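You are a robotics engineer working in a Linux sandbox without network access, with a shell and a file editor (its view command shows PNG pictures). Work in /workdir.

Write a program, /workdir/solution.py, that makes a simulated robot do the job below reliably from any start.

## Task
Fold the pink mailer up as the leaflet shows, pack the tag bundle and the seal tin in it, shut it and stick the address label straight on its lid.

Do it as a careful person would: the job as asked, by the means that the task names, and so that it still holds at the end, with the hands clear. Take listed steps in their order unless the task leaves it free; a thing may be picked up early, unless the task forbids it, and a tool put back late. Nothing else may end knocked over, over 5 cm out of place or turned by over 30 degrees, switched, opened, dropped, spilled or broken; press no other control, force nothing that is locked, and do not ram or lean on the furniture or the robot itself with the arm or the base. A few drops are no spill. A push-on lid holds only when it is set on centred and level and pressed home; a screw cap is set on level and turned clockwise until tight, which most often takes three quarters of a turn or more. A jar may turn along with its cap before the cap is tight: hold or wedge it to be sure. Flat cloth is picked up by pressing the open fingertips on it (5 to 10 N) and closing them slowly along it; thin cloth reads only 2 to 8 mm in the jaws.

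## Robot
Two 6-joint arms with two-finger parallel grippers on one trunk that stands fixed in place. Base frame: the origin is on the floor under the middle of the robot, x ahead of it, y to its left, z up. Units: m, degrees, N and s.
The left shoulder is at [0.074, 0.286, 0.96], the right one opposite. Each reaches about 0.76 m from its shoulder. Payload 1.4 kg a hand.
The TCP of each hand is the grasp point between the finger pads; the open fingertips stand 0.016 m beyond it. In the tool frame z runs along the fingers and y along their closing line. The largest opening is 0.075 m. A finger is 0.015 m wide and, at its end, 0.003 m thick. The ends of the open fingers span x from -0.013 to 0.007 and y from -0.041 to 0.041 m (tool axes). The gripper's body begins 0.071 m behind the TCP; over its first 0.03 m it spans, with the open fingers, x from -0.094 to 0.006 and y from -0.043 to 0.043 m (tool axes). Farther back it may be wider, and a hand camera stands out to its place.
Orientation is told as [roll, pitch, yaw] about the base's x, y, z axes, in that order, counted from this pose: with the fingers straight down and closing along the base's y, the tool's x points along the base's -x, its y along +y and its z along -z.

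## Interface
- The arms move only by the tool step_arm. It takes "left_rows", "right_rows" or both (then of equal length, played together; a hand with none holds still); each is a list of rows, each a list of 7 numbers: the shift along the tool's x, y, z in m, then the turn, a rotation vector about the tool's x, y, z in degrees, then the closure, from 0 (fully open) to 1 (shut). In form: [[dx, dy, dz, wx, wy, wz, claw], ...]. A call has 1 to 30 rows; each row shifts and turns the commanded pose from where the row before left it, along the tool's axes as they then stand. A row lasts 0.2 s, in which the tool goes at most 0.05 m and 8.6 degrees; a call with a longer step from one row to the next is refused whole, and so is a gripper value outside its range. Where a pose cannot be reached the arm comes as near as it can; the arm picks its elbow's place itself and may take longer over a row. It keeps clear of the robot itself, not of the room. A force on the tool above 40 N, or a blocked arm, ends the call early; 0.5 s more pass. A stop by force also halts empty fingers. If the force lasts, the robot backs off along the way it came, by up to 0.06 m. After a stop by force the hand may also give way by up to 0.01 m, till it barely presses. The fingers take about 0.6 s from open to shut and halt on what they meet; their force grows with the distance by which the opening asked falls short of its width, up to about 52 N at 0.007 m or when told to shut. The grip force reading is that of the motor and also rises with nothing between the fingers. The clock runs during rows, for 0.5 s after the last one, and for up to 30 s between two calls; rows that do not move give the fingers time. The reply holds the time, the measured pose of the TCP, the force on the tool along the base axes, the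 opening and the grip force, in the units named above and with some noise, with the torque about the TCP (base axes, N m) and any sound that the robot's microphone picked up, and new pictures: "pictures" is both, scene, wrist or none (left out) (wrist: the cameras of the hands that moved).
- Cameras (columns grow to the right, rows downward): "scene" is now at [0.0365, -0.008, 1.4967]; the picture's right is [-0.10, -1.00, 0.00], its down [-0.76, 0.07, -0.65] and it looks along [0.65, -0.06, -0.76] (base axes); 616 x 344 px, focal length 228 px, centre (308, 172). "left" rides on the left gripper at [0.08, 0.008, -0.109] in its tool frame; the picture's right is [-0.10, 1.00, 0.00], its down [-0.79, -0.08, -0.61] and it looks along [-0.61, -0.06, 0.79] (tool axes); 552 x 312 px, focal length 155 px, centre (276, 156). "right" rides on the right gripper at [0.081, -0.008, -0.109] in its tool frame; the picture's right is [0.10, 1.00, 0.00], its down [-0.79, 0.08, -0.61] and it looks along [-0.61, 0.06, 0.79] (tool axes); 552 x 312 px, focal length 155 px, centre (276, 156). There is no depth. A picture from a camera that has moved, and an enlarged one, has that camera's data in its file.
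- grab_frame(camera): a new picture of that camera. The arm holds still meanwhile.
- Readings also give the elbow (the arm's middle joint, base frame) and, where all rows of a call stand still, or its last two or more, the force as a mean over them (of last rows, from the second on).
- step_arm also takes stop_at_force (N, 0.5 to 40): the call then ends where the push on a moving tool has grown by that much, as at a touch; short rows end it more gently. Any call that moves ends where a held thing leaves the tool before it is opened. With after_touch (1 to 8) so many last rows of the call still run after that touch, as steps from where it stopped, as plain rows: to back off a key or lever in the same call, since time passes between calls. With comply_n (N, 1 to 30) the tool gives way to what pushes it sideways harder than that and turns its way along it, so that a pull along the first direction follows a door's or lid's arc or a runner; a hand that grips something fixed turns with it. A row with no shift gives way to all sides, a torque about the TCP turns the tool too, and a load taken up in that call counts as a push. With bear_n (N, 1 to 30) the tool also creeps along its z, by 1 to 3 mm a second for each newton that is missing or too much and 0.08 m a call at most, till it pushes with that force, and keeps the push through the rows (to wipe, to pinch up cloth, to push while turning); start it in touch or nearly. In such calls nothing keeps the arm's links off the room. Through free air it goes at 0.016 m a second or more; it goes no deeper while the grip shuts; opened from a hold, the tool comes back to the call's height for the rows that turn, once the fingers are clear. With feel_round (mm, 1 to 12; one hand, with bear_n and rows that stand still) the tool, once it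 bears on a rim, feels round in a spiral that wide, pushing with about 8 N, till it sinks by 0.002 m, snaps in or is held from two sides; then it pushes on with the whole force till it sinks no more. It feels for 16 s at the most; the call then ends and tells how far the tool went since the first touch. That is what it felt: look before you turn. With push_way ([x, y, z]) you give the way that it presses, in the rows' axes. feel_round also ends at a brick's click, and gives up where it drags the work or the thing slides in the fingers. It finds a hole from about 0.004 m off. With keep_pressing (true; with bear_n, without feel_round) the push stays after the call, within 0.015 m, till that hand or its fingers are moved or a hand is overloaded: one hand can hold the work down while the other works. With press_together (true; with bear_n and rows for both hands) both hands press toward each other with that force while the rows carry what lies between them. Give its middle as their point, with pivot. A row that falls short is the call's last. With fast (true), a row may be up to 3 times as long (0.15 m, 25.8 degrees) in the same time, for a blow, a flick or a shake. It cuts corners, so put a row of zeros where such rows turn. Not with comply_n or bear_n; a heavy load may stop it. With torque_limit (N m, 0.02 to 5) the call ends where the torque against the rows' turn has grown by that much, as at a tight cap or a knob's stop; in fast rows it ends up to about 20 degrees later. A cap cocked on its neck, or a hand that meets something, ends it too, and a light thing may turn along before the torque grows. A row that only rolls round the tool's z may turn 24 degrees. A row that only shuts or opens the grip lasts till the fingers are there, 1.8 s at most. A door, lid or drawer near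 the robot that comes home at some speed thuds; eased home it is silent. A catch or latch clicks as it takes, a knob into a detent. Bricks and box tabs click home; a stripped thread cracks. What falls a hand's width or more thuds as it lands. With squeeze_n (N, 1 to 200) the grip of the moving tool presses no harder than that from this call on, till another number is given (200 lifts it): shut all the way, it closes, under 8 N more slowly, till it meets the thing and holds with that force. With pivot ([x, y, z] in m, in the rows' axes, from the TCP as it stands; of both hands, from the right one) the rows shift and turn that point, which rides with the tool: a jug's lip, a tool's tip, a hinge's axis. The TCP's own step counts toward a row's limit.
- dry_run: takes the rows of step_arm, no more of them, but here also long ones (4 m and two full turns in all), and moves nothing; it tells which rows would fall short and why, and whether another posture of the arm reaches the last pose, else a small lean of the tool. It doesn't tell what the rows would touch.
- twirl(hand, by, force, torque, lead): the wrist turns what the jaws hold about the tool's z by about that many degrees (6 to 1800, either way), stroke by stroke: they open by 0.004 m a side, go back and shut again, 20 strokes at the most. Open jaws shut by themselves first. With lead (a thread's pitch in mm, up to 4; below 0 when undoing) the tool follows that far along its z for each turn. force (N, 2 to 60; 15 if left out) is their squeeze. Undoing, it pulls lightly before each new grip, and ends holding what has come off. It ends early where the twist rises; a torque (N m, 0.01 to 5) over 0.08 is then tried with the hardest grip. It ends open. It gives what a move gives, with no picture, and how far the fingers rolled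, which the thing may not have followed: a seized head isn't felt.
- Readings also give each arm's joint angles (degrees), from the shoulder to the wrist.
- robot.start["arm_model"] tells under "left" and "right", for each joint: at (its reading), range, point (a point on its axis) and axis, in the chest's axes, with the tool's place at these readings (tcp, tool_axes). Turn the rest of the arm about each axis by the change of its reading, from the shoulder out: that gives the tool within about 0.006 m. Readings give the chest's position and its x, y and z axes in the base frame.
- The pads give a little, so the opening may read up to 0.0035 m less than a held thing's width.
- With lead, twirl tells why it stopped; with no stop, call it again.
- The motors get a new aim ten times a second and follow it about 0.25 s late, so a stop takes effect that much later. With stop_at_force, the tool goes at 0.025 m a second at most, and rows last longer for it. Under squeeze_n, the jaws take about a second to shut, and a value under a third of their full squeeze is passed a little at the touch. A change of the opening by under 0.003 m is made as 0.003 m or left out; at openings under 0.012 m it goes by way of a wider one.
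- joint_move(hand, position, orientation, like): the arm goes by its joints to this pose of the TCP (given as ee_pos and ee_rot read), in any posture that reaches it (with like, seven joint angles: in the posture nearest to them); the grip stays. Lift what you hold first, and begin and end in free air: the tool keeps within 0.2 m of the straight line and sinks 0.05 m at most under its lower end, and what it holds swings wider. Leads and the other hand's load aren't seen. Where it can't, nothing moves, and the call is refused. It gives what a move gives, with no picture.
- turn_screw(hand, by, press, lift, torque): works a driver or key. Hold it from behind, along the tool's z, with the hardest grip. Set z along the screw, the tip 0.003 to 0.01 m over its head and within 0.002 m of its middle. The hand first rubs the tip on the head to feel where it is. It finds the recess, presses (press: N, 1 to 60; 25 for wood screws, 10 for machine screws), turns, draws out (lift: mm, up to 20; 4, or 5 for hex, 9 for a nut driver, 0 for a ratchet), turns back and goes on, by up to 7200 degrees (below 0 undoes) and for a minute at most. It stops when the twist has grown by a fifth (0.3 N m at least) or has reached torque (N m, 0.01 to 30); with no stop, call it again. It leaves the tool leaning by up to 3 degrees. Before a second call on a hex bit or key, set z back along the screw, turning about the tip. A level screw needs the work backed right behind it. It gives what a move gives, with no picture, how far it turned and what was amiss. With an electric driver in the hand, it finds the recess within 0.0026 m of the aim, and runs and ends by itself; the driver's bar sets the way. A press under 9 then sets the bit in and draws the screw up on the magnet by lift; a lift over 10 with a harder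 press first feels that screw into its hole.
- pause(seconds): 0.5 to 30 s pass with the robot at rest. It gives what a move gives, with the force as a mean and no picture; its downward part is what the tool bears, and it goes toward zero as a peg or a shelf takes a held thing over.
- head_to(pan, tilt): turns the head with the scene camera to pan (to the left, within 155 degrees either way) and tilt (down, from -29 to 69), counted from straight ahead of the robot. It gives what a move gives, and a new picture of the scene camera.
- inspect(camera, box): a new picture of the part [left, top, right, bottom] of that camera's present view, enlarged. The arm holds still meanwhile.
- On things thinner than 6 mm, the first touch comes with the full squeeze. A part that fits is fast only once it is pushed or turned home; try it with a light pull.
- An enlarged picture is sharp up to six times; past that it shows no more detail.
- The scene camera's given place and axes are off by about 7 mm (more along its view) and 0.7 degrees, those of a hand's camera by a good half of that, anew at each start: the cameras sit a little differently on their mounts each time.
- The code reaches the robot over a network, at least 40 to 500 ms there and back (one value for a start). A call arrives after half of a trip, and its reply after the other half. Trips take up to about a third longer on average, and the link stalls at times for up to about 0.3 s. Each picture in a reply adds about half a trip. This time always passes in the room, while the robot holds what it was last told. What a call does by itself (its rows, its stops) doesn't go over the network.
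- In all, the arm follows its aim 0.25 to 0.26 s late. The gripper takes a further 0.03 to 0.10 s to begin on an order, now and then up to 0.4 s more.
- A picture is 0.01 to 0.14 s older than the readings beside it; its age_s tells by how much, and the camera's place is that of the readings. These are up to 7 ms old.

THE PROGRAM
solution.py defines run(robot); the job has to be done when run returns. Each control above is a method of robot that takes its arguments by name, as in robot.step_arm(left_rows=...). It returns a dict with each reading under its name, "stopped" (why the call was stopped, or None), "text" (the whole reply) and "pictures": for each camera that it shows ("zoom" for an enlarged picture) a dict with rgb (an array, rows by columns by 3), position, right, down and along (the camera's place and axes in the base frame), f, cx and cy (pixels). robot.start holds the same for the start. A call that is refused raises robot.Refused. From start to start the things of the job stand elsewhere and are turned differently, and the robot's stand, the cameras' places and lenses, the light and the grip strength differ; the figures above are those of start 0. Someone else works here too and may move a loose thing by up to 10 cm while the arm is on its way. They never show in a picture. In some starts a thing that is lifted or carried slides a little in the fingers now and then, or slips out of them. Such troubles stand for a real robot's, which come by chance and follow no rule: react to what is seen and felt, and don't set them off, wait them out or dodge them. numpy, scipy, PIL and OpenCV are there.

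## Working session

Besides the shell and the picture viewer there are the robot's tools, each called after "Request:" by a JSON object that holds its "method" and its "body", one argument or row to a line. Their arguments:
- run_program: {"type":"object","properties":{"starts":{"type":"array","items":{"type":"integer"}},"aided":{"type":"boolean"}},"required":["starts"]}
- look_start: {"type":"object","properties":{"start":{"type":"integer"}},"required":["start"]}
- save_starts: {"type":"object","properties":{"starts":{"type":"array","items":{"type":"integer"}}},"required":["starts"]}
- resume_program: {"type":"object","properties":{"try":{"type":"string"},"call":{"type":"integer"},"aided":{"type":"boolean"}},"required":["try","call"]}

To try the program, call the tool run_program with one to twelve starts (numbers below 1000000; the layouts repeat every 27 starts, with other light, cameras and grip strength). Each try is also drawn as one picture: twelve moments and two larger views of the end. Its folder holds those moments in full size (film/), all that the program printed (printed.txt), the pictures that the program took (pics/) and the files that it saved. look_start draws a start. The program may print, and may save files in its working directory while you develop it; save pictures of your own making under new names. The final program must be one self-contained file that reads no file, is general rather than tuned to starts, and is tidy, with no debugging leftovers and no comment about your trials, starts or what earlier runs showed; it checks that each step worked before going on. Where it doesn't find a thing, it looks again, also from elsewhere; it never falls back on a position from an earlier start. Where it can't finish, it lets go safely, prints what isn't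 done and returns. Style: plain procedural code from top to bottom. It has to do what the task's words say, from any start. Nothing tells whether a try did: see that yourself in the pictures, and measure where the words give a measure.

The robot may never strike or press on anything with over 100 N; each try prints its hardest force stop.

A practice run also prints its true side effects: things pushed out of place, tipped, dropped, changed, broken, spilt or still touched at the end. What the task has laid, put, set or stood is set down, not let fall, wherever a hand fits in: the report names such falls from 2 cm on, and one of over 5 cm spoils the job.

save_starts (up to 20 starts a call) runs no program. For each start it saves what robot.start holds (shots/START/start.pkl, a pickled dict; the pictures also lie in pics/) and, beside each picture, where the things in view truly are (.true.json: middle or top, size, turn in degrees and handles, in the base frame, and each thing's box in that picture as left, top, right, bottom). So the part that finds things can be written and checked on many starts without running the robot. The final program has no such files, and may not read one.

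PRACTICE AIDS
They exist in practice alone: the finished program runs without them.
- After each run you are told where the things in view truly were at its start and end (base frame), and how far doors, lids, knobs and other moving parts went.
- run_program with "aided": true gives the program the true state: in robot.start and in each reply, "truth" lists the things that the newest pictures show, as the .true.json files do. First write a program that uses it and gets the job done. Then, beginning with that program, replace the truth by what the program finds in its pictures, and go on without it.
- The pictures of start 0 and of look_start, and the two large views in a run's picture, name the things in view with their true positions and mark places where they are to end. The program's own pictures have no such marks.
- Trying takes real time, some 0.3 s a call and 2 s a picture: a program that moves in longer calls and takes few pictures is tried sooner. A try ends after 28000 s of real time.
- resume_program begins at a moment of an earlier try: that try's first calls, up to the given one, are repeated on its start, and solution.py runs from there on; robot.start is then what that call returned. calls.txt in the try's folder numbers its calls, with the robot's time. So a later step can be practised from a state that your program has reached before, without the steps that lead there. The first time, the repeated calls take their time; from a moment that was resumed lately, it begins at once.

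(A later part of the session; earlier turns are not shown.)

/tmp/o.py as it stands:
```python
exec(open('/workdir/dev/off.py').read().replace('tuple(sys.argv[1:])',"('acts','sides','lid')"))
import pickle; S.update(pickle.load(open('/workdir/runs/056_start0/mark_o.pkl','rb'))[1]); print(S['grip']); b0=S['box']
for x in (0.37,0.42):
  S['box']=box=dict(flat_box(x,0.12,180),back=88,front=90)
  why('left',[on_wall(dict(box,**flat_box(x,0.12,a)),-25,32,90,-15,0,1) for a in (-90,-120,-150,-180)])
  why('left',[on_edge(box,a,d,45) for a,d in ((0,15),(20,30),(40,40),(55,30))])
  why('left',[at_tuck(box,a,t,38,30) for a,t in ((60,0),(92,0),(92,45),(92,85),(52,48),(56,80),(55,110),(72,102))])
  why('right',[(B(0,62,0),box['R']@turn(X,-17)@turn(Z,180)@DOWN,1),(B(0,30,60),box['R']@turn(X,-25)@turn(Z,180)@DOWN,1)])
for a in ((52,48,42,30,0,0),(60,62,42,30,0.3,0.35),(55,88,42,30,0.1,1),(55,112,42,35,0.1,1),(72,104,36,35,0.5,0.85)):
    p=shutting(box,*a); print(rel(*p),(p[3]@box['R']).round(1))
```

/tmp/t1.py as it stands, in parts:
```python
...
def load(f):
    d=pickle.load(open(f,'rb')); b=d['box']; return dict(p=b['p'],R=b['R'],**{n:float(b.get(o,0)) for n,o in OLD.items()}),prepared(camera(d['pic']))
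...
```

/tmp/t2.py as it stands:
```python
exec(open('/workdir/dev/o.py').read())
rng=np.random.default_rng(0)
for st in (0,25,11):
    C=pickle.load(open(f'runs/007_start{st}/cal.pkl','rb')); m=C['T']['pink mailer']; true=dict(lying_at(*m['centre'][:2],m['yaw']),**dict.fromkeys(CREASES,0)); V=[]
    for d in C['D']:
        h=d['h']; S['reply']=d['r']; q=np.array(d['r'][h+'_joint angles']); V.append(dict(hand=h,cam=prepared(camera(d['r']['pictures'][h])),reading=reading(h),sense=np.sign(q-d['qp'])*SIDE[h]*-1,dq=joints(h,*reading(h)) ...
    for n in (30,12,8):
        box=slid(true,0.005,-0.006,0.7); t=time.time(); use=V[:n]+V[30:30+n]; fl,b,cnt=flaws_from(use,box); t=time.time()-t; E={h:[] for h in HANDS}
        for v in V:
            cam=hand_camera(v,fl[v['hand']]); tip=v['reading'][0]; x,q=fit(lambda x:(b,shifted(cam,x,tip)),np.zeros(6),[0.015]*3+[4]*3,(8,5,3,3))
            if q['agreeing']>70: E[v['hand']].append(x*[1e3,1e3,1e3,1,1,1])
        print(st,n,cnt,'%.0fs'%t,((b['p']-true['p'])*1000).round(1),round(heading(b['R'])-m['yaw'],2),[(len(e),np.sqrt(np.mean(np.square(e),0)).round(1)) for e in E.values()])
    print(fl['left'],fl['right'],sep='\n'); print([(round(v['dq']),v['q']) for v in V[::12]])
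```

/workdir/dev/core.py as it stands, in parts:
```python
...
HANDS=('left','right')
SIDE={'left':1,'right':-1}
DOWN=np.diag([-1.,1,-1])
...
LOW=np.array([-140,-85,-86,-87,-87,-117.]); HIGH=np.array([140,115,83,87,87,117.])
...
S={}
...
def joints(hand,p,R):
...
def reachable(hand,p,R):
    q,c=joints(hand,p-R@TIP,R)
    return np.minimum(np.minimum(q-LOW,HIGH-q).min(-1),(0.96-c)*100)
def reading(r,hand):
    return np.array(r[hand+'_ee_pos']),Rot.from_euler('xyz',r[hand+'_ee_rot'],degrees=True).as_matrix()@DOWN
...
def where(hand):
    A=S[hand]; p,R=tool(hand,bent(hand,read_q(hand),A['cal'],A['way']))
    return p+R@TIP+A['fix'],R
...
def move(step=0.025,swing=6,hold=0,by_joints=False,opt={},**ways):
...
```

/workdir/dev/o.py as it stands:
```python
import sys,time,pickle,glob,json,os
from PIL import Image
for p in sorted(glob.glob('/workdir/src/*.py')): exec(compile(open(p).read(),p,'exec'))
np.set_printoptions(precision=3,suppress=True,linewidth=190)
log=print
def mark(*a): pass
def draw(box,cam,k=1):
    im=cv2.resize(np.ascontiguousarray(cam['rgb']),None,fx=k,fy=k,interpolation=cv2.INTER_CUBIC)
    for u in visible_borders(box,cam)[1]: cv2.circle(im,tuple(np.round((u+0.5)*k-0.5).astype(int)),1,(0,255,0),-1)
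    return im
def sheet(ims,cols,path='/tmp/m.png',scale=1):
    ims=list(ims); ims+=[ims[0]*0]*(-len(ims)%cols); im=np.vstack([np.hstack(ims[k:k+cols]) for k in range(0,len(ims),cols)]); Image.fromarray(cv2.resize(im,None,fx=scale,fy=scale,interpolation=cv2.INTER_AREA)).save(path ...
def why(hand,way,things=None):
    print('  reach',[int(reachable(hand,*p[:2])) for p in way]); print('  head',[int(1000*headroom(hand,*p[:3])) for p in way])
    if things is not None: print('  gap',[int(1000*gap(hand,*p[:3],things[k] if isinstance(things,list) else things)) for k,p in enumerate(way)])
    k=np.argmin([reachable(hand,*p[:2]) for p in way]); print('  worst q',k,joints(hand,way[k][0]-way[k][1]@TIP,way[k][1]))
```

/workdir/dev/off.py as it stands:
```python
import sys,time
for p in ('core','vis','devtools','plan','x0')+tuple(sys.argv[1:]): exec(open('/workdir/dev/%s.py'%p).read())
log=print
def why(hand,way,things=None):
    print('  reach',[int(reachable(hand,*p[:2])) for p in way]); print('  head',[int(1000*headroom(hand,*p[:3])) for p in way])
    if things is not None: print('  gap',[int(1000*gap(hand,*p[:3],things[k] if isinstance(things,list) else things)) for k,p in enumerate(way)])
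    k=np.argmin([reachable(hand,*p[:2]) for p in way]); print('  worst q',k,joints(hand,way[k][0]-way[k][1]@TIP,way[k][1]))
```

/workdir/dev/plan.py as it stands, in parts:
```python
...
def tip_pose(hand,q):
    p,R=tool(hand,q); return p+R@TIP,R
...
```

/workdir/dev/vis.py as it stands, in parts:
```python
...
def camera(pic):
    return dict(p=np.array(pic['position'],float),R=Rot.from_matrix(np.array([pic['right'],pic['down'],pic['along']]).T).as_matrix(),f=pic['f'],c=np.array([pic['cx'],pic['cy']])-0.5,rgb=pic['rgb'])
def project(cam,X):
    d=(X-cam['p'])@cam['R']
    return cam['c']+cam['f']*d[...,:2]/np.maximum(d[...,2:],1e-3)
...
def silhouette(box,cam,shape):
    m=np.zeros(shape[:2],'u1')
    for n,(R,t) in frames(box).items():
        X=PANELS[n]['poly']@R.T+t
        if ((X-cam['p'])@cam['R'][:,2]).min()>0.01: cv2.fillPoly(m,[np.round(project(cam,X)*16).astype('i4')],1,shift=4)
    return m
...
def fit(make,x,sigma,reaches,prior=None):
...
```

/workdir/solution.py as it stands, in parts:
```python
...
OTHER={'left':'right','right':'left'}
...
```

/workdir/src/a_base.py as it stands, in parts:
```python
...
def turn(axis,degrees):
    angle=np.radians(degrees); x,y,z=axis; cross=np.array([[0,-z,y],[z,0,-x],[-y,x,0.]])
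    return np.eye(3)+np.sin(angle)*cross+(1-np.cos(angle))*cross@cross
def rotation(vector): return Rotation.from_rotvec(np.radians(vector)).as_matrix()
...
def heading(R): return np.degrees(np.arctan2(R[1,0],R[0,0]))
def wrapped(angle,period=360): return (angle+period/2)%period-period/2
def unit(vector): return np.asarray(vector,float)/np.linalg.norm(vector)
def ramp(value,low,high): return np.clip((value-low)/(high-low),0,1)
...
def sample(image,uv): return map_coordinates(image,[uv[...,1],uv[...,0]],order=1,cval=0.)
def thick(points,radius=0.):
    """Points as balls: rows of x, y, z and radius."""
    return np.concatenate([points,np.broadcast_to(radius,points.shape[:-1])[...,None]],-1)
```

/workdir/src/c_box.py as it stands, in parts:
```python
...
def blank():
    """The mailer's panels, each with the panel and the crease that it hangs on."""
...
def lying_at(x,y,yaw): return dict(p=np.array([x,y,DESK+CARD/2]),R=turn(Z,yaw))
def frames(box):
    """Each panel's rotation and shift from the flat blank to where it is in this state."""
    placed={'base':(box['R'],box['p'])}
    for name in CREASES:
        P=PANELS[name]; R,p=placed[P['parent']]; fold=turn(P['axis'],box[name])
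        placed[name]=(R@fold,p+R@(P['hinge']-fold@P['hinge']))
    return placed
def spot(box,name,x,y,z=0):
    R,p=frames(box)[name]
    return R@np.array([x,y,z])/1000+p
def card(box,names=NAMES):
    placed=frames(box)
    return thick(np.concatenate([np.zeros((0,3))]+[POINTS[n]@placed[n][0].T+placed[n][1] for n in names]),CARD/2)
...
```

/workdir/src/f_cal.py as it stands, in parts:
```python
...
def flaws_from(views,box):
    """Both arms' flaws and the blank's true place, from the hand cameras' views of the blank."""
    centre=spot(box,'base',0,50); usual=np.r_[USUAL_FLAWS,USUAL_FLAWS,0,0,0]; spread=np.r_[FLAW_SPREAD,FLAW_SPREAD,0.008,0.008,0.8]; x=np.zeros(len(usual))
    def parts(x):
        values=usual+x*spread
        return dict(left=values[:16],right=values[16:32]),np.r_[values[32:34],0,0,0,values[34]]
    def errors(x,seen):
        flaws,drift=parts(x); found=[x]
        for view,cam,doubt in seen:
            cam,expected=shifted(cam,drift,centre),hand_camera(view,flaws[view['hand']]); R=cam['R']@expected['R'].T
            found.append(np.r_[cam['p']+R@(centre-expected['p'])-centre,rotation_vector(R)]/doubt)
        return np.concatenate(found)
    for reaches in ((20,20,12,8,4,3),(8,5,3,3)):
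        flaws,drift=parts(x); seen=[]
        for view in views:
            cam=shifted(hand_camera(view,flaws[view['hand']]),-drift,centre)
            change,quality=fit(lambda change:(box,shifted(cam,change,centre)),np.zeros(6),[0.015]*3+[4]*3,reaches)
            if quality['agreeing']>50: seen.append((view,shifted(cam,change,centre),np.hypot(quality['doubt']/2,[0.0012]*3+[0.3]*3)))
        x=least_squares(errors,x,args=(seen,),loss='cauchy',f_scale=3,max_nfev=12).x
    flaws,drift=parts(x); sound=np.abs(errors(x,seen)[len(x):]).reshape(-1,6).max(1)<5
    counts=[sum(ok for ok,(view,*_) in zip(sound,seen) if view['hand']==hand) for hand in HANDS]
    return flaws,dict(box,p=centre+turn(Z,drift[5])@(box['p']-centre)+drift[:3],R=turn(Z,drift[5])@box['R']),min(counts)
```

View /tmp/m.png

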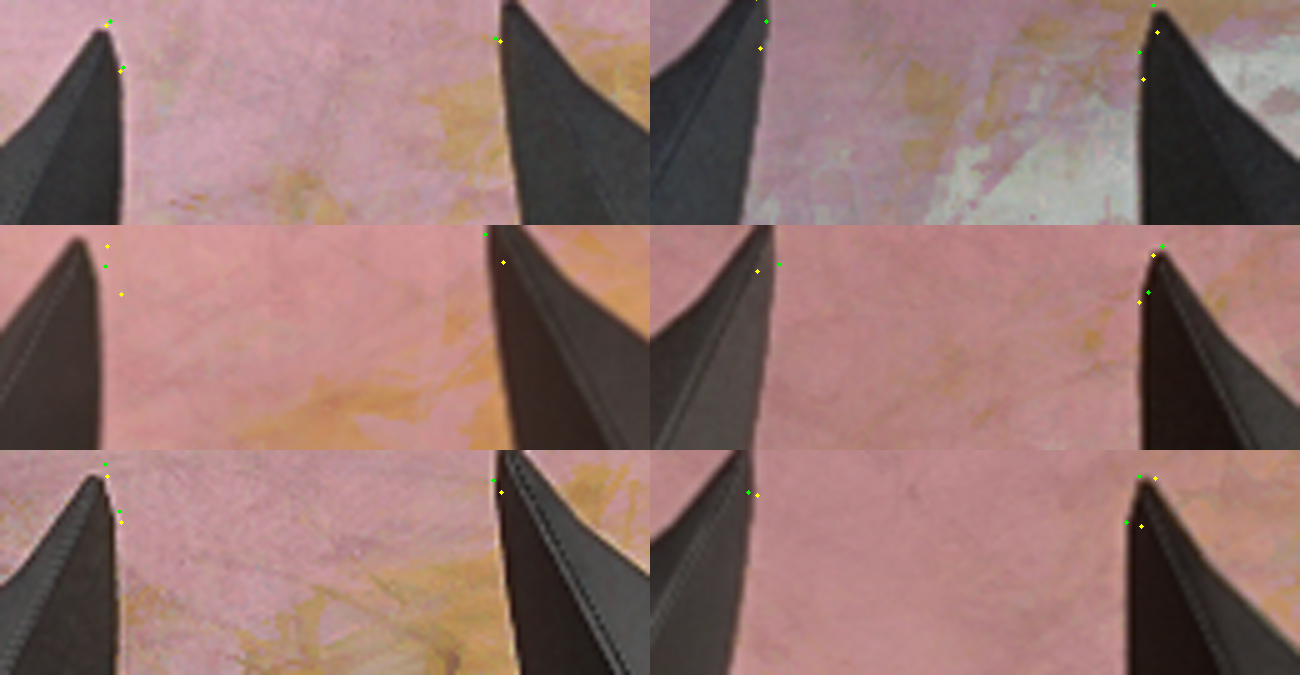

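```bash
cd /workdir; cat > src/e_plan.py <<'E'
#= Keeping clear
# The hand in tool axes from the fingertip: a wedge of fingers, a block, and balls behind it.
FINGER=np.array([(x,3+0.3*d,-d) for d in (0,15,35,60,85) for x in (6,0.5-0.49*d,-5-0.98*d)])/1000
BODY=np.array([(x,y,-d) for x in (6,-27,-60,-94) for y in (-43,0,43) for d in (87,117)])/1000
BALLS=np.array([(-44,0,-130),(-44,0,-160),(85,0,-133),(50,0,-150),(15,0,-155),(-44,0,-182)])/1000
RADII=np.array([33,36,25,16,18]+[40]*8)/1000
WEDGE=np.array([(1,0,0,6),(-1,0,0.98,5),(0,1,0.3,3),(0,-1,0.3,3),(0,0,1,0),(0,0,-1,87)])/[1,1,1,1000]
CORNERS=np.array([(x,y,0) for x in (-5,6) for y in (-3,3)])/1000
NOTHING=np.zeros((0,4))
def carried(points,tip,R): return tip[...,None,:]+points@np.swapaxes(R,-1,-2)
def arm_balls(hand,tip,R):
    q=np.radians(joints(hand,tip,R)); upper,_,pitch=np.moveaxis(np.cumsum(q[...,1:4],-1),-1,0)[...,None]
    out=np.stack([np.cos(q[...,0]),np.sin(q[...,0]),0*q[...,0]],-1); near=carried(BALLS,tip,R); centre=near[...,-1,:]
    elbow=shoulder(hand)+out*(0.02+0.264*np.sin(upper))+Z*0.264*np.cos(upper); wrist=centre-0.074*(out*np.cos(pitch)-Z*np.sin(pitch))
    motor=centre+0.045*(out*np.sin(pitch)+Z*np.cos(pitch))
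    return thick(np.concatenate([near,motor[...,None,:],np.linspace(wrist,elbow,6,axis=-2)],-2),RADII)
def shape(hand,tip,R,claw):
    finger=FINGER+[0,0.0375*(1-claw),0]
    return np.concatenate([thick(carried(np.r_[finger,finger*[1,-1,1],BODY],tip,R)),arm_balls(hand,tip,R)],-2)
def gap(hand,tip,R,claw,things,fingers=True):
    """The distance from the hand and forearm, in one or many poses, to the nearest thing."""
    x,y,z=np.moveaxis((things[:,:3]-tip[...,None,:])@R*1000,-1,0); y=np.abs(y); beside=y-37.5*(1-claw)
    near=np.max([x-6,-94-x,y-43,z+87,-117-z],0)
    if fingers: near=np.minimum(near,np.max([x-6,(0.98*z-5-x)/1.4,-beside,(beside-3+0.3*z)/1.04,z,-z-87],0))
    balls=arm_balls(hand,tip,R); apart=cdist(balls[...,:3].reshape(-1,3),things[:,:3]).reshape(*balls.shape[:-1],-1)
    return (np.minimum(near/1000,(apart-RADII[:,None]).min(-2))-things[:,3]).min(-1,initial=1)
def headroom(hand,tip,R,claw):
    """The distance to the robot's own mounting plate, and of all but the fingertips to the desk."""
    balls=shape(hand,tip,R,claw); x,_,z,radius=np.moveaxis(balls,-1,0); at_tip=np.linalg.norm(balls[...,:3]-tip[...,None,:],axis=-1)<0.065
    ahead,above=x-0.152,np.abs(z-0.825)-0.04; plate=np.hypot(np.maximum(ahead,0),np.maximum(above,0))+np.minimum(np.maximum(ahead,above),0)-radius
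    return np.minimum((z-radius+at_tip).min(-1)-DESK+0.012*(tip[...,2]<DESK),plate.min(-1))
def thinned(things): return things[np.unique(np.round(things/0.012),axis=0,return_index=True)[1]]
def sweep(hand,stances): return np.concatenate([shape(hand,*s[:3]) for s in stances])+[0,0,0,0.008]
def around(hand):
    """The other hand and the things on the desk."""
    other=OTHER[hand]
    return np.r_[sweep(other,[(*S[other]['goal'],S[other]['claw'])]),S['room']]
def shortfall(value,wish): return np.maximum(0,1-value/wish)**2*10
def trouble(hand,tip,R,claw,things,wish=0.02):
    """What a stance costs: nothing if it is well within reach and clear of all."""
    return shortfall(reachable(hand,tip,R),12)+3*shortfall(headroom(hand,tip,R,claw),0.02)+shortfall(gap(hand,tip,R,claw,things),wish)
def worst(hand,stances,things,wish=0.02):
    tips,axes,claws=map(np.array,zip(*[s[:3] for s in stances]))
    return max(trouble(hand,tips[claws==c],axes[claws==c],c,things,wish).max() for c in set(claws))
def cheapest(options): return min(options,key=lambda option:option[0],default=(np.inf,None))
def affordable(option,what,limit=25):
    log(what,'cost %.1f'%option[0])
    if option[0]>limit: raise RuntimeError('found no room to '+what)
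    return option[1]
def leanings(tilts,rolls):
    """Tool axes that lean from straight down by these angles, to all sides and rolled all round."""
    sides=[(tilt,side) for tilt in tilts for side in np.linspace(0,360,max(1,round(tilt*0.45)),endpoint=False)]
    return np.array([rotation(tilt*turn(Z,side)[:,0])@turn(Z,roll)@DOWN for tilt,side in sides for roll in np.arange(rolls)*360/rolls])
STANCES=leanings((0,13,26,39,52,65),18)
def route(hand,tip,R,claw,margin=0.025):
    """Stances that lead by the joints, clear of the mailer and all else, to this one."""
    things=np.r_[card(S['box']),around(hand)]; first,last=joints(hand,*S[hand]['goal']),joints(hand,tip,R); chance=np.random.default_rng(0)
    def room(q):
        pose=tip_pose(hand,q)
        return min(gap(hand,*pose,claw,things),headroom(hand,*pose,claw),pose[0][2]-DESK)
    def free(a,b,least):
        steps=np.linspace(a,b,int(np.abs((b-a)*[1,1,1,0.5,0.4,0.25]).max()/2.5)+3)[1:-1]
        return all(room(q)>least for q in chance.permutation(steps))
    least=min(margin,room(first),room(last))
    if free(first,last,least-0.004): return [(tip,R,claw)]
    for k in range(500):
        scatter=0.6+k/200; shares=([0.5],[0.1,0.9])[k%2]
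        stops=[np.clip(first+share*(last-first)+scatter*chance.normal([0,-8,-8,10,0,0],[12,10,12,15,12,10]),LOW+3,HIGH-3) for share in shares]; way=[first,*stops,last]
        if all(room(q)>least and reachable(hand,*tip_pose(hand,q))>2 for q in stops) and all(free(a,b,least-0.004-k*2e-5) for a,b in zip(way,way[1:])):
            return [(*tip_pose(hand,q),claw) for q in stops]+[(tip,R,claw)]
    raise RuntimeError('found no free way for the %s hand'%hand)
def go(hand,way,**options): move(**{hand:way},**options)
def travel(hand,tip,R,claw): go(hand,route(hand,tip,R,claw),by_joints=True)
def drawn_back(stance,distance): return stance[0]-distance*stance[1][:,2],*stance[1:3]
def back_off(hand,distance=0.045):
    stance=(*S[hand]['goal'],None); go(hand,[stance,drawn_back(stance,distance)])
def parked(hand): return np.array([0.27,0.48*SIDE[hand],1.0]),turn(Z,25*SIDE[hand])@turn(Y,-10)@DOWN,1
def park(*hands):
    for hand in hands or HANDS:
        if np.linalg.norm(S[hand]['goal'][0]-parked(hand)[0])>0.001: travel(hand,*parked(hand))
E
cat > src/g_room.py <<'E'
#= Finding the things on the desk
BOARD_TOP=DESK+0.009
GOODS_TOP=BOARD_TOP+0.017
FEEDER_TOP=BOARD_TOP+0.075
def rectangle(left,right,near,far): return np.array([(left,near),(right,near),(right,far),(left,far)])/1000
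def disc(radius): return np.array([turn(Z,a)[:2,0] for a in range(0,360,15)])*radius/1000
def grid(centre,half,cell,z):
    steps=np.arange(-round(half/cell),round(half/cell)+1)*cell
    return np.dstack(np.broadcast_arrays(centre[0]+steps[:,None],centre[1]+steps,z))
def overhead(cam,image,points):
    """What an image of this camera shows at a grid of points."""
    uv=project(cam,points).astype('f4'); fine=np.linalg.norm(uv[len(uv)//2,1+len(uv)//2]-uv[len(uv)//2,len(uv)//2])
    return cv2.remap(blur(image.astype('f4'),max(0.3,fine/2.5)),uv,None,cv2.INTER_LINEAR)
def stencil(outline,hole,yaw,cell,size):
    """A kernel that averages over an outline, without its hole."""
    mask=np.zeros((2*size+1,2*size+1),'u1')
    for corners,value in ((outline,255),(hole,0)):
        if corners is not None: cv2.fillPoly(mask,[np.round(((corners@turn(Z,yaw)[:2,:2].T/cell*(1-0.5*cell/np.abs(corners).max())+size)[:,::-1])*16).astype('i4')],value,cv2.LINE_AA,4)
    return mask.astype('f4')/mask.sum()
def colours(cam):
    """Maps of the white, dark, teal and pink parts of a picture, whatever the light."""
    red,blue,light=tints(cam['rgb']); wood=cam['wood']>0.5
    warmth,usual=(np.percentile((red-blue)[wood],70),np.median(light[wood])) if wood.mean()>0.03 else (0.38,115)
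    white=ramp(warmth-red+blue,0.2,0.34)*ramp(light/usual,0.8,1.25)
    return dict(white=np.maximum(white,cam['pink']*0.5),dark=ramp(-light/usual,-0.85,-0.6),teal=ramp(-red,0.02,0.14)*ramp(-blue,-0.16,-0.08),pink=cam['pink'])
# Each thing's height, its symmetry, and its looks from above as (colour, weight, outline, hole).
LOOKS={'label':(FEEDER_TOP,360,[('white',1,rectangle(-30,30,-42.5,42.5),None),('white',-0.6,rectangle(-38,38,-50,50),rectangle(-30,30,-42.5,42.5)),('dark',0.7,rectangle(-58,58,-16,98),rectangle(-32,32,-44,44))]),
'tag bundle':(GOODS_TOP,180,[('white',1.3,rectangle(-38,38,-21,21),None),('white',-1.3,rectangle(-46,46,-29,29),rectangle(-38,38,-21,21)),('pink',2,rectangle(-20,20,-10,10),None),('pink',-2,rectangle(-46,46,-29,29),rectangle(-38,38,-21,21))]),
'seal tin':(GOODS_TOP,1,[('teal',2.2,disc(21),None),('teal',-2.2,disc(32),disc(23))])}
def search(name,cam,centre,half,cell,yaws):
    height,_,layers=LOOKS[name]; size=int(max(np.linalg.norm(layer[2],axis=1).max() for layer in layers)/cell)+2; points=grid(centre,half+size*cell,cell,height)
    maps=colours(cam); views={colour:overhead(cam,maps[colour],points) for colour,*_ in layers}; points=points[size:-size,size:-size]; options=[]
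    for yaw in yaws:
        score=sum(weight*cv2.matchTemplate(views[colour],stencil(outline,hole,yaw,cell,size),cv2.TM_CCORR) for colour,weight,outline,hole in layers)
        options.append((-score.max(),dict(p=points.reshape(-1,3)[score.argmax()],R=turn(Z,yaw),score=score.max())))
    return cheapest(options)[1]
def locate(name,cam,centre,half):
    """The place near centre that looks most like this thing, with a score near 1 if it is there."""
    symmetry=LOOKS[name][1]; rough=search(name,cam,centre,half,0.003,range(0,symmetry,10))
    return search(name,cam,rough['p'],0.008,0.001,heading(rough['R'])+np.arange(-9,10,1.5)*(symmetry>1) if symmetry>1 else [0])
def placed(thing,points): return thing['p']+points@thing['R'].T
def block(xs,ys,zs): return np.array([(x,y,z) for x in xs for y in ys for z in zs],float)/1000
def feeder_balls(label):
    """The feeder, which stands under the label's inner end."""
    sides=np.linspace(-60,60,9); points=block(sides,sides+41,(0,-20,-40,-60))
    return thick(placed(label,points[(np.abs(points[:,0])>0.059)|(np.abs(points[:,1]-0.041)>0.059)|(points[:,2]==0)]),0.002)
def front_edge(cam):
    """The desk's front edge, as its inward normal and that normal's product with its points."""
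    light=tints(cam['rgb'])[2]; top=cam['wood']*ramp(light/np.median(light[cam['wood']>0.5]),0.55,0.75)
    points=grid((0.45,0),0.45,0.002,DESK)[50:250,50::3]; wood,pink=overhead(cam,top,points),overhead(cam,cam['pink'],points); found=[]
    for j in range(wood.shape[1]):
        i=np.argmax(np.convolve(wood[:,j],np.ones(15)/15,'valid')>0.8)
        if i>10 and pink[i-10:i+5,j].max()<0.3 and wood[i-10:i-4,j].max()<0.3: found.append(points[i+8,j]-X*0.002*(wood[i-6:i+9,j].sum()-0.5))
    if len(found)<12: raise RuntimeError('found no edge of the desk')
    found=np.array(found); pairs=np.random.default_rng(0).integers(len(found),size=(200,2))
    normals=[unit(np.cross(found[max(pair)]-found[min(pair)],Z)) for pair in pairs if pair[0]!=pair[1]]; starts=[found[a] for a,b in pairs if a!=b]
    on_line=max((np.abs((found-start)@normal)<0.003 for normal,start in zip(normals,starts)),key=np.sum)
    slope,at=np.polyfit(found[on_line,1],found[on_line,0],1); normal=unit([1,-slope,0])
    # A dark moulding carries the top on beyond the veneer.
    return normal,normal[0]*at-0.066
def inside_edge(points): return points@S['edge'][0]-S['edge'][1]
def map_desk(cam):
    """Note how much room each place on the desk has, and where things stand in the hands' way."""
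    points=grid((0.4,0),0.7,0.005,DESK); label=S['label']; local=(points-label['p'])@label['R']
    bare=(overhead(cam,cam['wood'],points)>0.4)|(overhead(cam,cv2.dilate(silhouette(frames(S['box']),cam),np.ones((7,7))),points)>0.1)|(inside_edge(points)<0.2)
    board=(np.abs(local[...,0])<0.087)&(np.abs(local[...,1]+0.045)<0.162); clutter=cv2.morphologyEx((~bare).astype('u1'),cv2.MORPH_OPEN,np.ones((4,4)))>0
    # The board's things hide the desk behind them, but nothing stands there.
    shade=np.zeros(cam['pink'].shape,'u1'); corners=placed(label,np.r_[block((-90,90),(-210,120),(-84,-55)),block((-65,65),(-45,105),[0])])
    cv2.fillConvexPoly(shade,cv2.convexHull(project(cam,corners).astype('i4')),1); clutter&=overhead(cam,cv2.dilate(shade,np.ones((5,5))),points)<0.1
    S['space']=distance_transform_edt(~(clutter|board))*0.005
    rim=points[(np.abs(distance_transform_edt(clutter)-3)<0.5)&(np.abs(points[...,1])<0.62)&(points[...,0]<0.82)]; rim=rim[np.unique(np.round(rim/0.035),axis=0,return_index=True)[1]]
    S['fixed']=np.concatenate([thick(rim+Z*z+X*0.2*z,0.02) for z in (0.02,0.07,0.12,0.17,0.22)])
    S['room']=np.r_[S['fixed'],thinned(feeder_balls(label))]
def space(places):
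    """The distance to the nearest thing on the desk, from places given as x + iy."""
    return sample(S['space'],np.stack([places.imag+0.7,places.real+0.3],-1)/0.005)
def snapshot(centre=None,half=0.):
    """A picture of the head camera: all of it, or enlarged to what lies within half of centre."""
    if centre is None: picture=S['robot'].grab_frame(camera='scene')['pictures']['scene']
    else: picture=enlarged('scene',S['head'],centre,half)
    return prepared(shifted(camera(picture),*S['head flaw']))
def enlarged(name,cam,centre,half):
    height,width=cam['rgb'].shape[:2]; tall=np.clip(cam['f']*half/((centre-cam['p'])@cam['R'][:,2]),height/12,height/2); size=np.array([tall*width/height,tall])
    middle=np.clip(project(cam,centre),size,[width,height]-size)
    return S['robot'].inspect(camera=name,box=[int(v) for v in (*(middle-size),*(middle+size))])['pictures']['zoom']
def middle_of(box,cam):
    """Where to point the head camera, and how widely, to see all of the mailer."""
    points=card(box)[:,:3]; uv=project(cam,points); low,high=uv.min(0),uv.max(0); depth=(box['p']-cam['p'])@cam['R'][:,2]
    return cam['p']+depth*cam['R']@[*((low+high)/2-cam['centre'])/cam['f'],1],max((high-low)*[0.56,1])/2*depth/cam['f']+0.045
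def find_mailer(box,cam):
    """Where on the desk a mailer in this state lies, from a wide picture."""
    points=grid((0.42,0.05),0.5,0.005,DESK); pink=cv2.morphologyEx((overhead(cam,cam['pink'],points)>0.5).astype('u1'),cv2.MORPH_OPEN,np.ones((5,5)))
    count,patches,sizes,_=cv2.connectedComponentsWithStats(pink)
    if count<2: raise RuntimeError('cannot see the mailer')
    centre=points[patches==1+sizes[1:,cv2.CC_STAT_AREA].argmax()].mean(0); box=dict(box,p=box['p']*Z+centre*[1,1,0])
    options=[refined(state,cam,[0.03,0.03,8,0.01]+[0.01]*len(CREASES),(6,4,3))[0] for state in best_places(box,cam,0.16,range(0,360,5))[:6]]
    return max(options,key=lambda state:likeness(state,cam))
E
cat > /tmp/t4.py <<'E'
exec(open('/workdir/dev/o.py').read())
LAY=pickle.load(open('/tmp/lay.pkl','rb')); ims=[]
for s in range(27):
    st=pickle.load(open('shots/%d/start.pkl'%s,'rb')); cam=prepared(camera(st['pictures']['scene'])); L,F,yaw=LAY[s]; t=time.time(); out=''
    m=[t for t in json.load(open('shots/%d/pics/000_scene.true.json'%s)) if t['name']=='pink mailer']
    for n,off in (('label',0),('tag bundle',-0.09),('seal tin',-0.167)):
        f=S[n]=locate(n,cam,(0.55,-0.22),0.27); out+=' | %.2f %s %d'%(f['score'],((f['p']-L-F[:,1]*off)[:2]*1000).round().astype(int),wrapped(heading(f['R'])-yaw,LOOKS[n][1]))
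    S['box']=b=find_mailer(dict(lying_at(0,0,0),**dict.fromkeys(CREASES,0)),cam)
    try: S['edge']=front_edge(cam)
    except RuntimeError: out+=' noedge'
    print(s,'%.1fs'%(time.time()-t),out,'edge',S['edge'][0][1].round(2),S['edge'][1].round(3),'box',m and (((b['p']-m[0]['centre'])[:2]*1000).round(),round(wrapped(heading(b['R'])-m[0]['yaw']))))
E
python3 /tmp/t4.py
```

```text
Traceback (most recent call last):
  File "/tmp/t4.py", line 5, in <module>
    m=[t for t in json.load(open('shots/%d/pics/000_scene.true.json'%s)) if t['name']=='pink mailer']
                                                                            ~^^^^^^^^
TypeError: string indices must be integers, not 'str'
```

```bash
cd /workdir; sed -i "s/true.json'%s)) if/true.json'%s))['things'] if/" /tmp/t4.py; python3 /tmp/t4.py | sed 's/array//; s/  */ /g'
```

```text
Traceback (most recent call last):
  File "/tmp/t4.py", line 7, in <module>
    f=S[n]=locate(n,cam,(0.55,-0.22),0.27); out+=' | %.2f %s %d'%(f['score'],((f['p']-L-F[:,1]*off)[:2]*1000).round().astype(int),wrapped(heading(f['R'])-yaw,LOOKS[n][1]))
           ~~~~~~^^^^^^^^^^^^^^^^^^^^^^^^^
  File "/workdir/src/g_room.py", line 39, in locate
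    symmetry=LOOKS[name][1]; rough=search(name,cam,centre,half,0.003,range(0,symmetry,10))
                                   ~~~~~~^^^^^^^^^^^^^^^^^^^^^^^^^^^^^^^^^^^^^^^^^^^^^^^^^
  File "/workdir/src/g_room.py", line 34, in search
    score=sum(weight*cv2.matchTemplate(views[colour],stencil(outline,hole,yaw,cell,size),cv2.TM_CCORR) for colour,weight,outline,hole in layers)
  File "/workdir/src/g_room.py", line 34, in <genexpr>
    score=sum(weight*cv2.matchTemplate(views[colour],stencil(outline,hole,yaw,cell,size),cv2.TM_CCORR) for colour,weight,outline,hole in layers)
                     ~~~~~~~~~~~~~~~~~^^^^^^^^^^^^^^^^^^^^^^^^^^^^^^^^^^^^^^^^^^^^^^^^^^^^^^^^^^^^^^^^
cv2.error: OpenCV(4.12.0) /io/opencv/modules/imgproc/src/templmatch.cpp:1168: error: (-215:Assertion failed) (depth == CV_8U || depth == CV_32F) && type == _templ.type() && _img.dims() <= 2 in function 'matchTemplate'
```

```bash
cd /workdir; sed -i "s|return mask.astype('f4')/mask.sum()|return (mask/mask.sum()).astype('f4')|" src/g_room.py; python3 /tmp/t4.py | sed 's/array//; s/  */ /g'
```

```text
0 0.8s | 1.47 [ 8 -4] 1 | 2.08 [136 311] 5 | 1.97 [ 7 -3] 0 edge -0.01 0.244 box (([11., -5.]), -1)
1 0.8s | 1.39 [ 9 -9] 0 | 0.84 [ 7 -17] -4 | 1.91 [ 10 -16] 0 edge 0.0 0.292 box (([ 6., -11.]), 0)
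2 0.8s | 1.43 [ 3 13] -2 | 1.82 [-121 263] 10 | 1.93 [ 7 14] 0 edge 0.02 0.234 box (([-1., 9.]), 0)
3 0.8s | 1.57 [7 4] 0 | 1.47 [ -1 213] -87 | 1.99 [9 2] 0 edge 0.01 0.242 box (([ 6., -5.]), 0)
4 0.8s | 1.38 [5 5] -1 | 1.50 [-96 173] 55 | 1.81 [9 7] 0 edge 0.01 0.341 box (([6., 1.]), 1)
5 0.8s | 1.40 [-1 3] 4 | 2.01 [-133 322] 77 | 1.83 [0 1] 0 edge 0.0 0.334 box (([-2., -4.]), 0)
6 0.8s | 1.39 [-16 2] 2 | 0.79 [-40 85] 0 | 1.63 [-17 2] 0 edge 0.0 0.316 box (([-22., 2.]), -1)
7 0.7s | 1.53 [-14 0] -3 | 1.08 [-11 0] -4 | 1.91 [-10 -1] 0 edge -0.02 0.276 box (([-5., -3.]), -2)
8 0.8s | 1.52 [ 0 16] -2 | 1.51 [-137 165] 67 | 1.90 [ 2 17] 0 edge -0.01 0.237 box (([-1., 14.]), 0)
9 0.8s | 1.36 [ 1 -11] 1 | 1.79 [-45 346] -27 | 1.81 [ 3 -17] 0 edge 0.0 0.231 box (([-5., -8.]), -1)
10 0.7s | 1.12 [179 196] 57 | 1.74 [ 19 213] 20 | 2.03 [ -1 -11] 0 edge 0.01 0.181 box (([ -6., -11.]), 0)
11 0.7s | 1.17 [-166 246] -178 | 1.95 [-118 187] 5 | 1.94 [ 4 -4] 0 edge 0.0 0.333 box (([-4., -6.]), 1)
12 0.8s | 1.40 [-6 19] 1 | 1.88 [ 15 361] -25 | 0.61 [-5 20] 0 edge 0.0 0.177 box (([-11., 27.]), 0)
13 0.8s | 1.43 [4 8] -5 | 2.00 [-150 263] -67 | 1.93 [8 6] 0 edge 0.01 0.234 box (([-6., 7.]), 0)
14 0.8s | 1.49 [-2 1] -1 | 1.76 [163 265] 54 | 1.89 [-5 1] 0 edge 0.01 0.229 box (([-8., 1.]), 0)
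15 0.9s | 1.43 [-22 7] 1 | 1.44 [-171 259] 17 | 1.66 [-27 10] 0 edge -0.0 0.219 box (([-16., -3.]), 0)
16 0.8s | 1.45 [-5 -4] 0 | 2.03 [ 76 302] 56 | 1.57 [-8 -5] 0 edge 0.01 0.228 box (([ -9., -10.]), 0)
17 0.8s | 1.50 [-15 3] -2 | 1.63 [-50 349] 16 | 1.86 [-15 3] 0 edge -0.0 0.173 box (([-12., 2.]), -1)
18 0.7s | 1.52 [-13 4] 0 | 2.05 [-85 243] -23 | 0.26 [ 59 168] 0 edge -0.0 0.23 box (([-7., -1.]), 0)
19 0.7s | 1.50 [-8 23] 0 | 1.50 [-82 290] 0 | 1.97 [-8 23] 0 edge 0.01 0.323 box (([-9., 30.]), 0)
20 0.8s | 1.42 [-9 14] 1 | 2.47 [-22 275] -63 | 2.00 [-13 17] 0 edge 0.0 0.18 box (([-9., 3.]), 0)
21 0.7s | 1.41 [ -4 -14] -2 | 1.46 [-180 95] -82 | 1.92 [ 0 -13] 0 edge -0.01 0.33 box (([ 1., -13.]), 0)
22 0.8s | 1.48 [-13 -5] 1 | 1.02 [-15 -6] 0 | 1.89 [-11 -4] 0 edge 0.01 0.272 box (([-17., -13.]), 0)
23 0.7s | 1.43 [-15 12] 0 | 1.53 [-211 222] -40 | 1.84 [-13 13] 0 edge -0.0 0.272 box (([-12., 11.]), 0)
24 0.8s | 1.02 [173 263] 131 | 1.56 [-322 189] -55 | 1.83 [-13 -3] 0 edge 0.0 0.329 box (([ -7., -11.]), 0)
25 0.8s | 1.52 [-6 4] -1 | 1.91 [ 47 240] -85 | 1.83 [-3 0] 0 edge -0.0 0.232 box (([-3., -4.]), 0)
26 0.8s | 1.43 [-9 -1] 0 | 1.60 [-51 312] 10 | 1.77 [-10 -2] 0 edge -0.0 0.278 box (([-6., -4.]), 0)
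```

```bash
cd /workdir; python3 - <<'E'
s=open('src/g_room.py').read()
s=s.replace("""    return dict(white=np.maximum(white,cam['pink']*0.5),dark=ramp(-light/usual,-0.85,-0.6),teal=ramp(-red,0.02,0.14)*ramp(-blue,-0.16,-0.08),pink=cam['pink'])""",
"""    flower=cam['pink']*ramp(blur(white,cam['f']*0.02),0.15,0.3)*(1-cv2.dilate(silhouette(frames(S['box']),cam),np.ones((9,9))))
    return dict(white=np.maximum(white,flower),dark=ramp(-light/usual,-0.85,-0.6),teal=ramp(-red,0.02,0.14)*ramp(-blue,-0.16,-0.08),pink=flower)""").replace("cam['f']*0.02)","cam['f']*0.012)")
open('src/g_room.py','w').write(s)
s=open('src/f_cal.py').read()
s=s.replace("""    for reaches in ((20,20,12,8,4,3),(8,5,3,3)):""","""    for reaches in ((20,12,12,8,4,3),(8,5,3,3)):""")
s=s.replace("""            change,quality=fit(""","""            if not x.any(): cam=dict(cam,p=cam['p']+box['p']-best_places(box,cam,0.05,[0])[0]['p'])
            change,quality=fit(""")
s+='''def viewpoints(hand,count):
    """Stances of widely differing joint angles from which the hand's camera sees the blank."""
    chance=np.random.default_rng(0); centre=spot(S['box'],'base',0,40); axes=STANCES[chance.integers(len(STANCES),size=6000)]
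    sight=axes@unit([-0.42,0,0.91]); tips=centre-sight*chance.uniform(0.22,0.32,(len(axes),1))-axes@[0.08,0,-0.125]+chance.normal(0,0.03,sight.shape)
    fine=(sight[:,2]<-0.72)&(tips[:,2]>DESK+0.07)&(reachable(hand,tips,axes)>10); tips,axes=tips[fine],axes[fine]
    fine=(headroom(hand,tips,axes,0)>0.05)&(gap(hand,tips,axes,0,around(hand))>0.05); tips,axes=tips[fine],axes[fine]
    if len(tips)<count: raise RuntimeError('the %s hand cannot look at the mailer'%hand)
    q=joints(hand,tips,axes)*[2,1.5,1,1,1,0.6]; chosen=[0]
    while len(chosen)<count: chosen.append(cdist(q,q[chosen]).min(1).argmax())
    return [(tips[k],axes[k],0) for k in sorted(chosen,key=lambda k:q[k,5])]
def hand_view(hand,centre=None,half=0.):
    """A picture of a hand's camera: all of it, or enlarged to what lies within half of centre."""
    view=dict(hand=hand,reading=reading(hand),sense=S[hand]['sense'])
    if centre is None: picture=S['robot'].grab_frame(camera=hand)['pictures'][hand]
    else: picture=enlarged(hand,lens_of(hand),centre,half)
    return dict(view,cam=prepared(camera(picture)))
def lens_of(hand):
    """The hand's camera as it is now placed, without a new picture."""
    cam=camera(S['robot'].start['pictures'][hand]) if 'lens' not in S[hand] else None
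    return cam
def rest_head(box):
    """Find how the head camera truly sits, given where the blank truly lies."""
    S['head flaw']=(np.zeros(6),Z); cam=snapshot(*middle_of(box,S['head'])); centre=spot(box,'base',0,50)
    near=best_places(box,cam,0.06,[0])[0]; first=np.r_[box['p']-near['p'],0,0,0]
    change,quality=fit(lambda change:(box,shifted(cam,change,centre)),first,[0.03]*3+[2]*3,(12,12,8,5,3,3))
    S['head flaw']=(change,centre); log('head',change*[1e3,1e3,1e3,1,1,1],quality)
    return quality['share']>0.6
'''
s=s.replace('''    cam=camera(S['robot'].start['pictures'][hand]) if 'lens' not in S[hand] else None
    return cam
''','''    cam,tip,R=S[hand]['lens']; now,axes=where(hand)
    return dict(cam,p=now+axes@((cam['p']-tip)@R),R=axes@R.T@cam['R'])
''')
open('src/f_cal.py','w').write(s)
s=open('/tmp/t4.py').read()
s=s.replace("    S['box']=b=find_mailer(dict(lying_at(0,0,0),**dict.fromkeys(CREASES,0)),cam)\n","").replace("    for n,off in","    S['box']=b=find_mailer(dict(lying_at(0,0,0),**dict.fromkeys(CREASES,0)),cam)\n    for n,off in")
s=s.replace("print(s,'%.1fs'%(time.time()-t),out,","print(s,out.split('|')[2],end=';') or 0 and print(")
open('/tmp/t4.py','w').write(s)
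E
python3 /tmp/t4.py | sed 's/array//; s/  */ /g'; python3 /tmp/t2.py | grep -v '^\['
```

```text
0 1.12 [ 3 -2] -2 ;1 0.85 [ 7 -17] -4 ;2 0.89 [ 253 -127] 6 ;3 0.80 [ 75 -135] -1 ;4 0.79 [-61 12] -1 ;5 0.81 [ 7 92] 1 ;6 0.79 [-40 85] 0 ;7 1.09 [-11 0] -4 ;8 1.06 [ 4 17] -2 ;9 0.73 [262 -99] 52 ;10 1.01 [ 2 -8] -5 ;11 1.08 [ 7 -5] -1 ;12 0.95 [-9 20] 2 ;13 1.06 [2 5] -3 ;14 0.88 [-5 3] -2 ;15 0.98 [239 -96] 30 ;16 1.02 [-4 -7] 0 ;17 0.91 [185 -77] -86 ;18 0.78 [85 85] -3 ;19 0.93 [-12 22] -5 ;20 0.98 [249 -85] 28 ;21 0.80 [-66 -60] 2 ;22 1.02 [-15 -6] 0 ;23 0.85 [ 232 -151] -45 ;24 1.05 [-9 -1] 1 ;25 0.90 [-2 2] -3 ;26 0.86 [ 177 -149] -5 ;0 30 30 16s [-0.5  5.5  0. ] 0.51 [(30, array([1.2, 0.8, 0.7, 0.2, 0.2, 0.1])), (30, array([1. , 1.1, 1.6, 0.2, 0.2, 0.2]))]
0 12 12 7s [0.7 6.7 0. ] 0.75 [(30, array([1.1, 1.2, 0.9, 0.2, 0.2, 0.1])), (30, array([1. , 1.4, 1.5, 0.2, 0.1, 0.3]))]
0 8 8 4s [1.3 5.4 0. ] 0.51 [(30, array([1.2, 1.6, 1.1, 0.2, 0.2, 0.2])), (30, array([1.1, 1.4, 1.6, 0.3, 0.2, 0.3]))]
25 30 30 17s [-9.7 -3.8  0. ] -0.21 [(30, array([1.6, 1.2, 0.8, 0.2, 0.2, 0.2])), (30, array([1.6, 1.7, 1.2, 0.2, 0.3, 0.2]))]
25 12 12 7s [-8.3 -3.2  0. ] -0.11 [(30, array([1.6, 1.5, 0.9, 0.3, 0.2, 0.2])), (30, array([1.5, 1.6, 1.4, 0.2, 0.3, 0.2]))]
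25 8 8 4s [-7.5 -4.5  0. ] -0.21 [(30, array([1.7, 1.7, 1. , 0.3, 0.2, 0.2])), (30, array([1.5, 1.8, 1.4, 0.3, 0.3, 0.2]))]
11 30 30 14s [-7.6 -0.7  0. ] -1.08 [(27, array([1.3, 1.9, 1.2, 0.3, 0.2, 0.3])), (27, array([1.5, 2.1, 1.8, 0.3, 0.2, 0.4]))]
11 12 12 6s [-6.7 -1.2  0. ] -1.17 [(27, array([1.3, 2.2, 1.4, 0.3, 0.2, 0.3])), (27, array([1.4, 2.1, 1.8, 0.3, 0.2, 0.4]))]
11 8 8 4s [-5.8 -0.7  0. ] -1.27 [(27, array([1.8, 2.3, 1.5, 0.3, 0.2, 0.4])), (27, array([1.5, 2.4, 1.8, 0.3, 0.2, 0.4]))]
```

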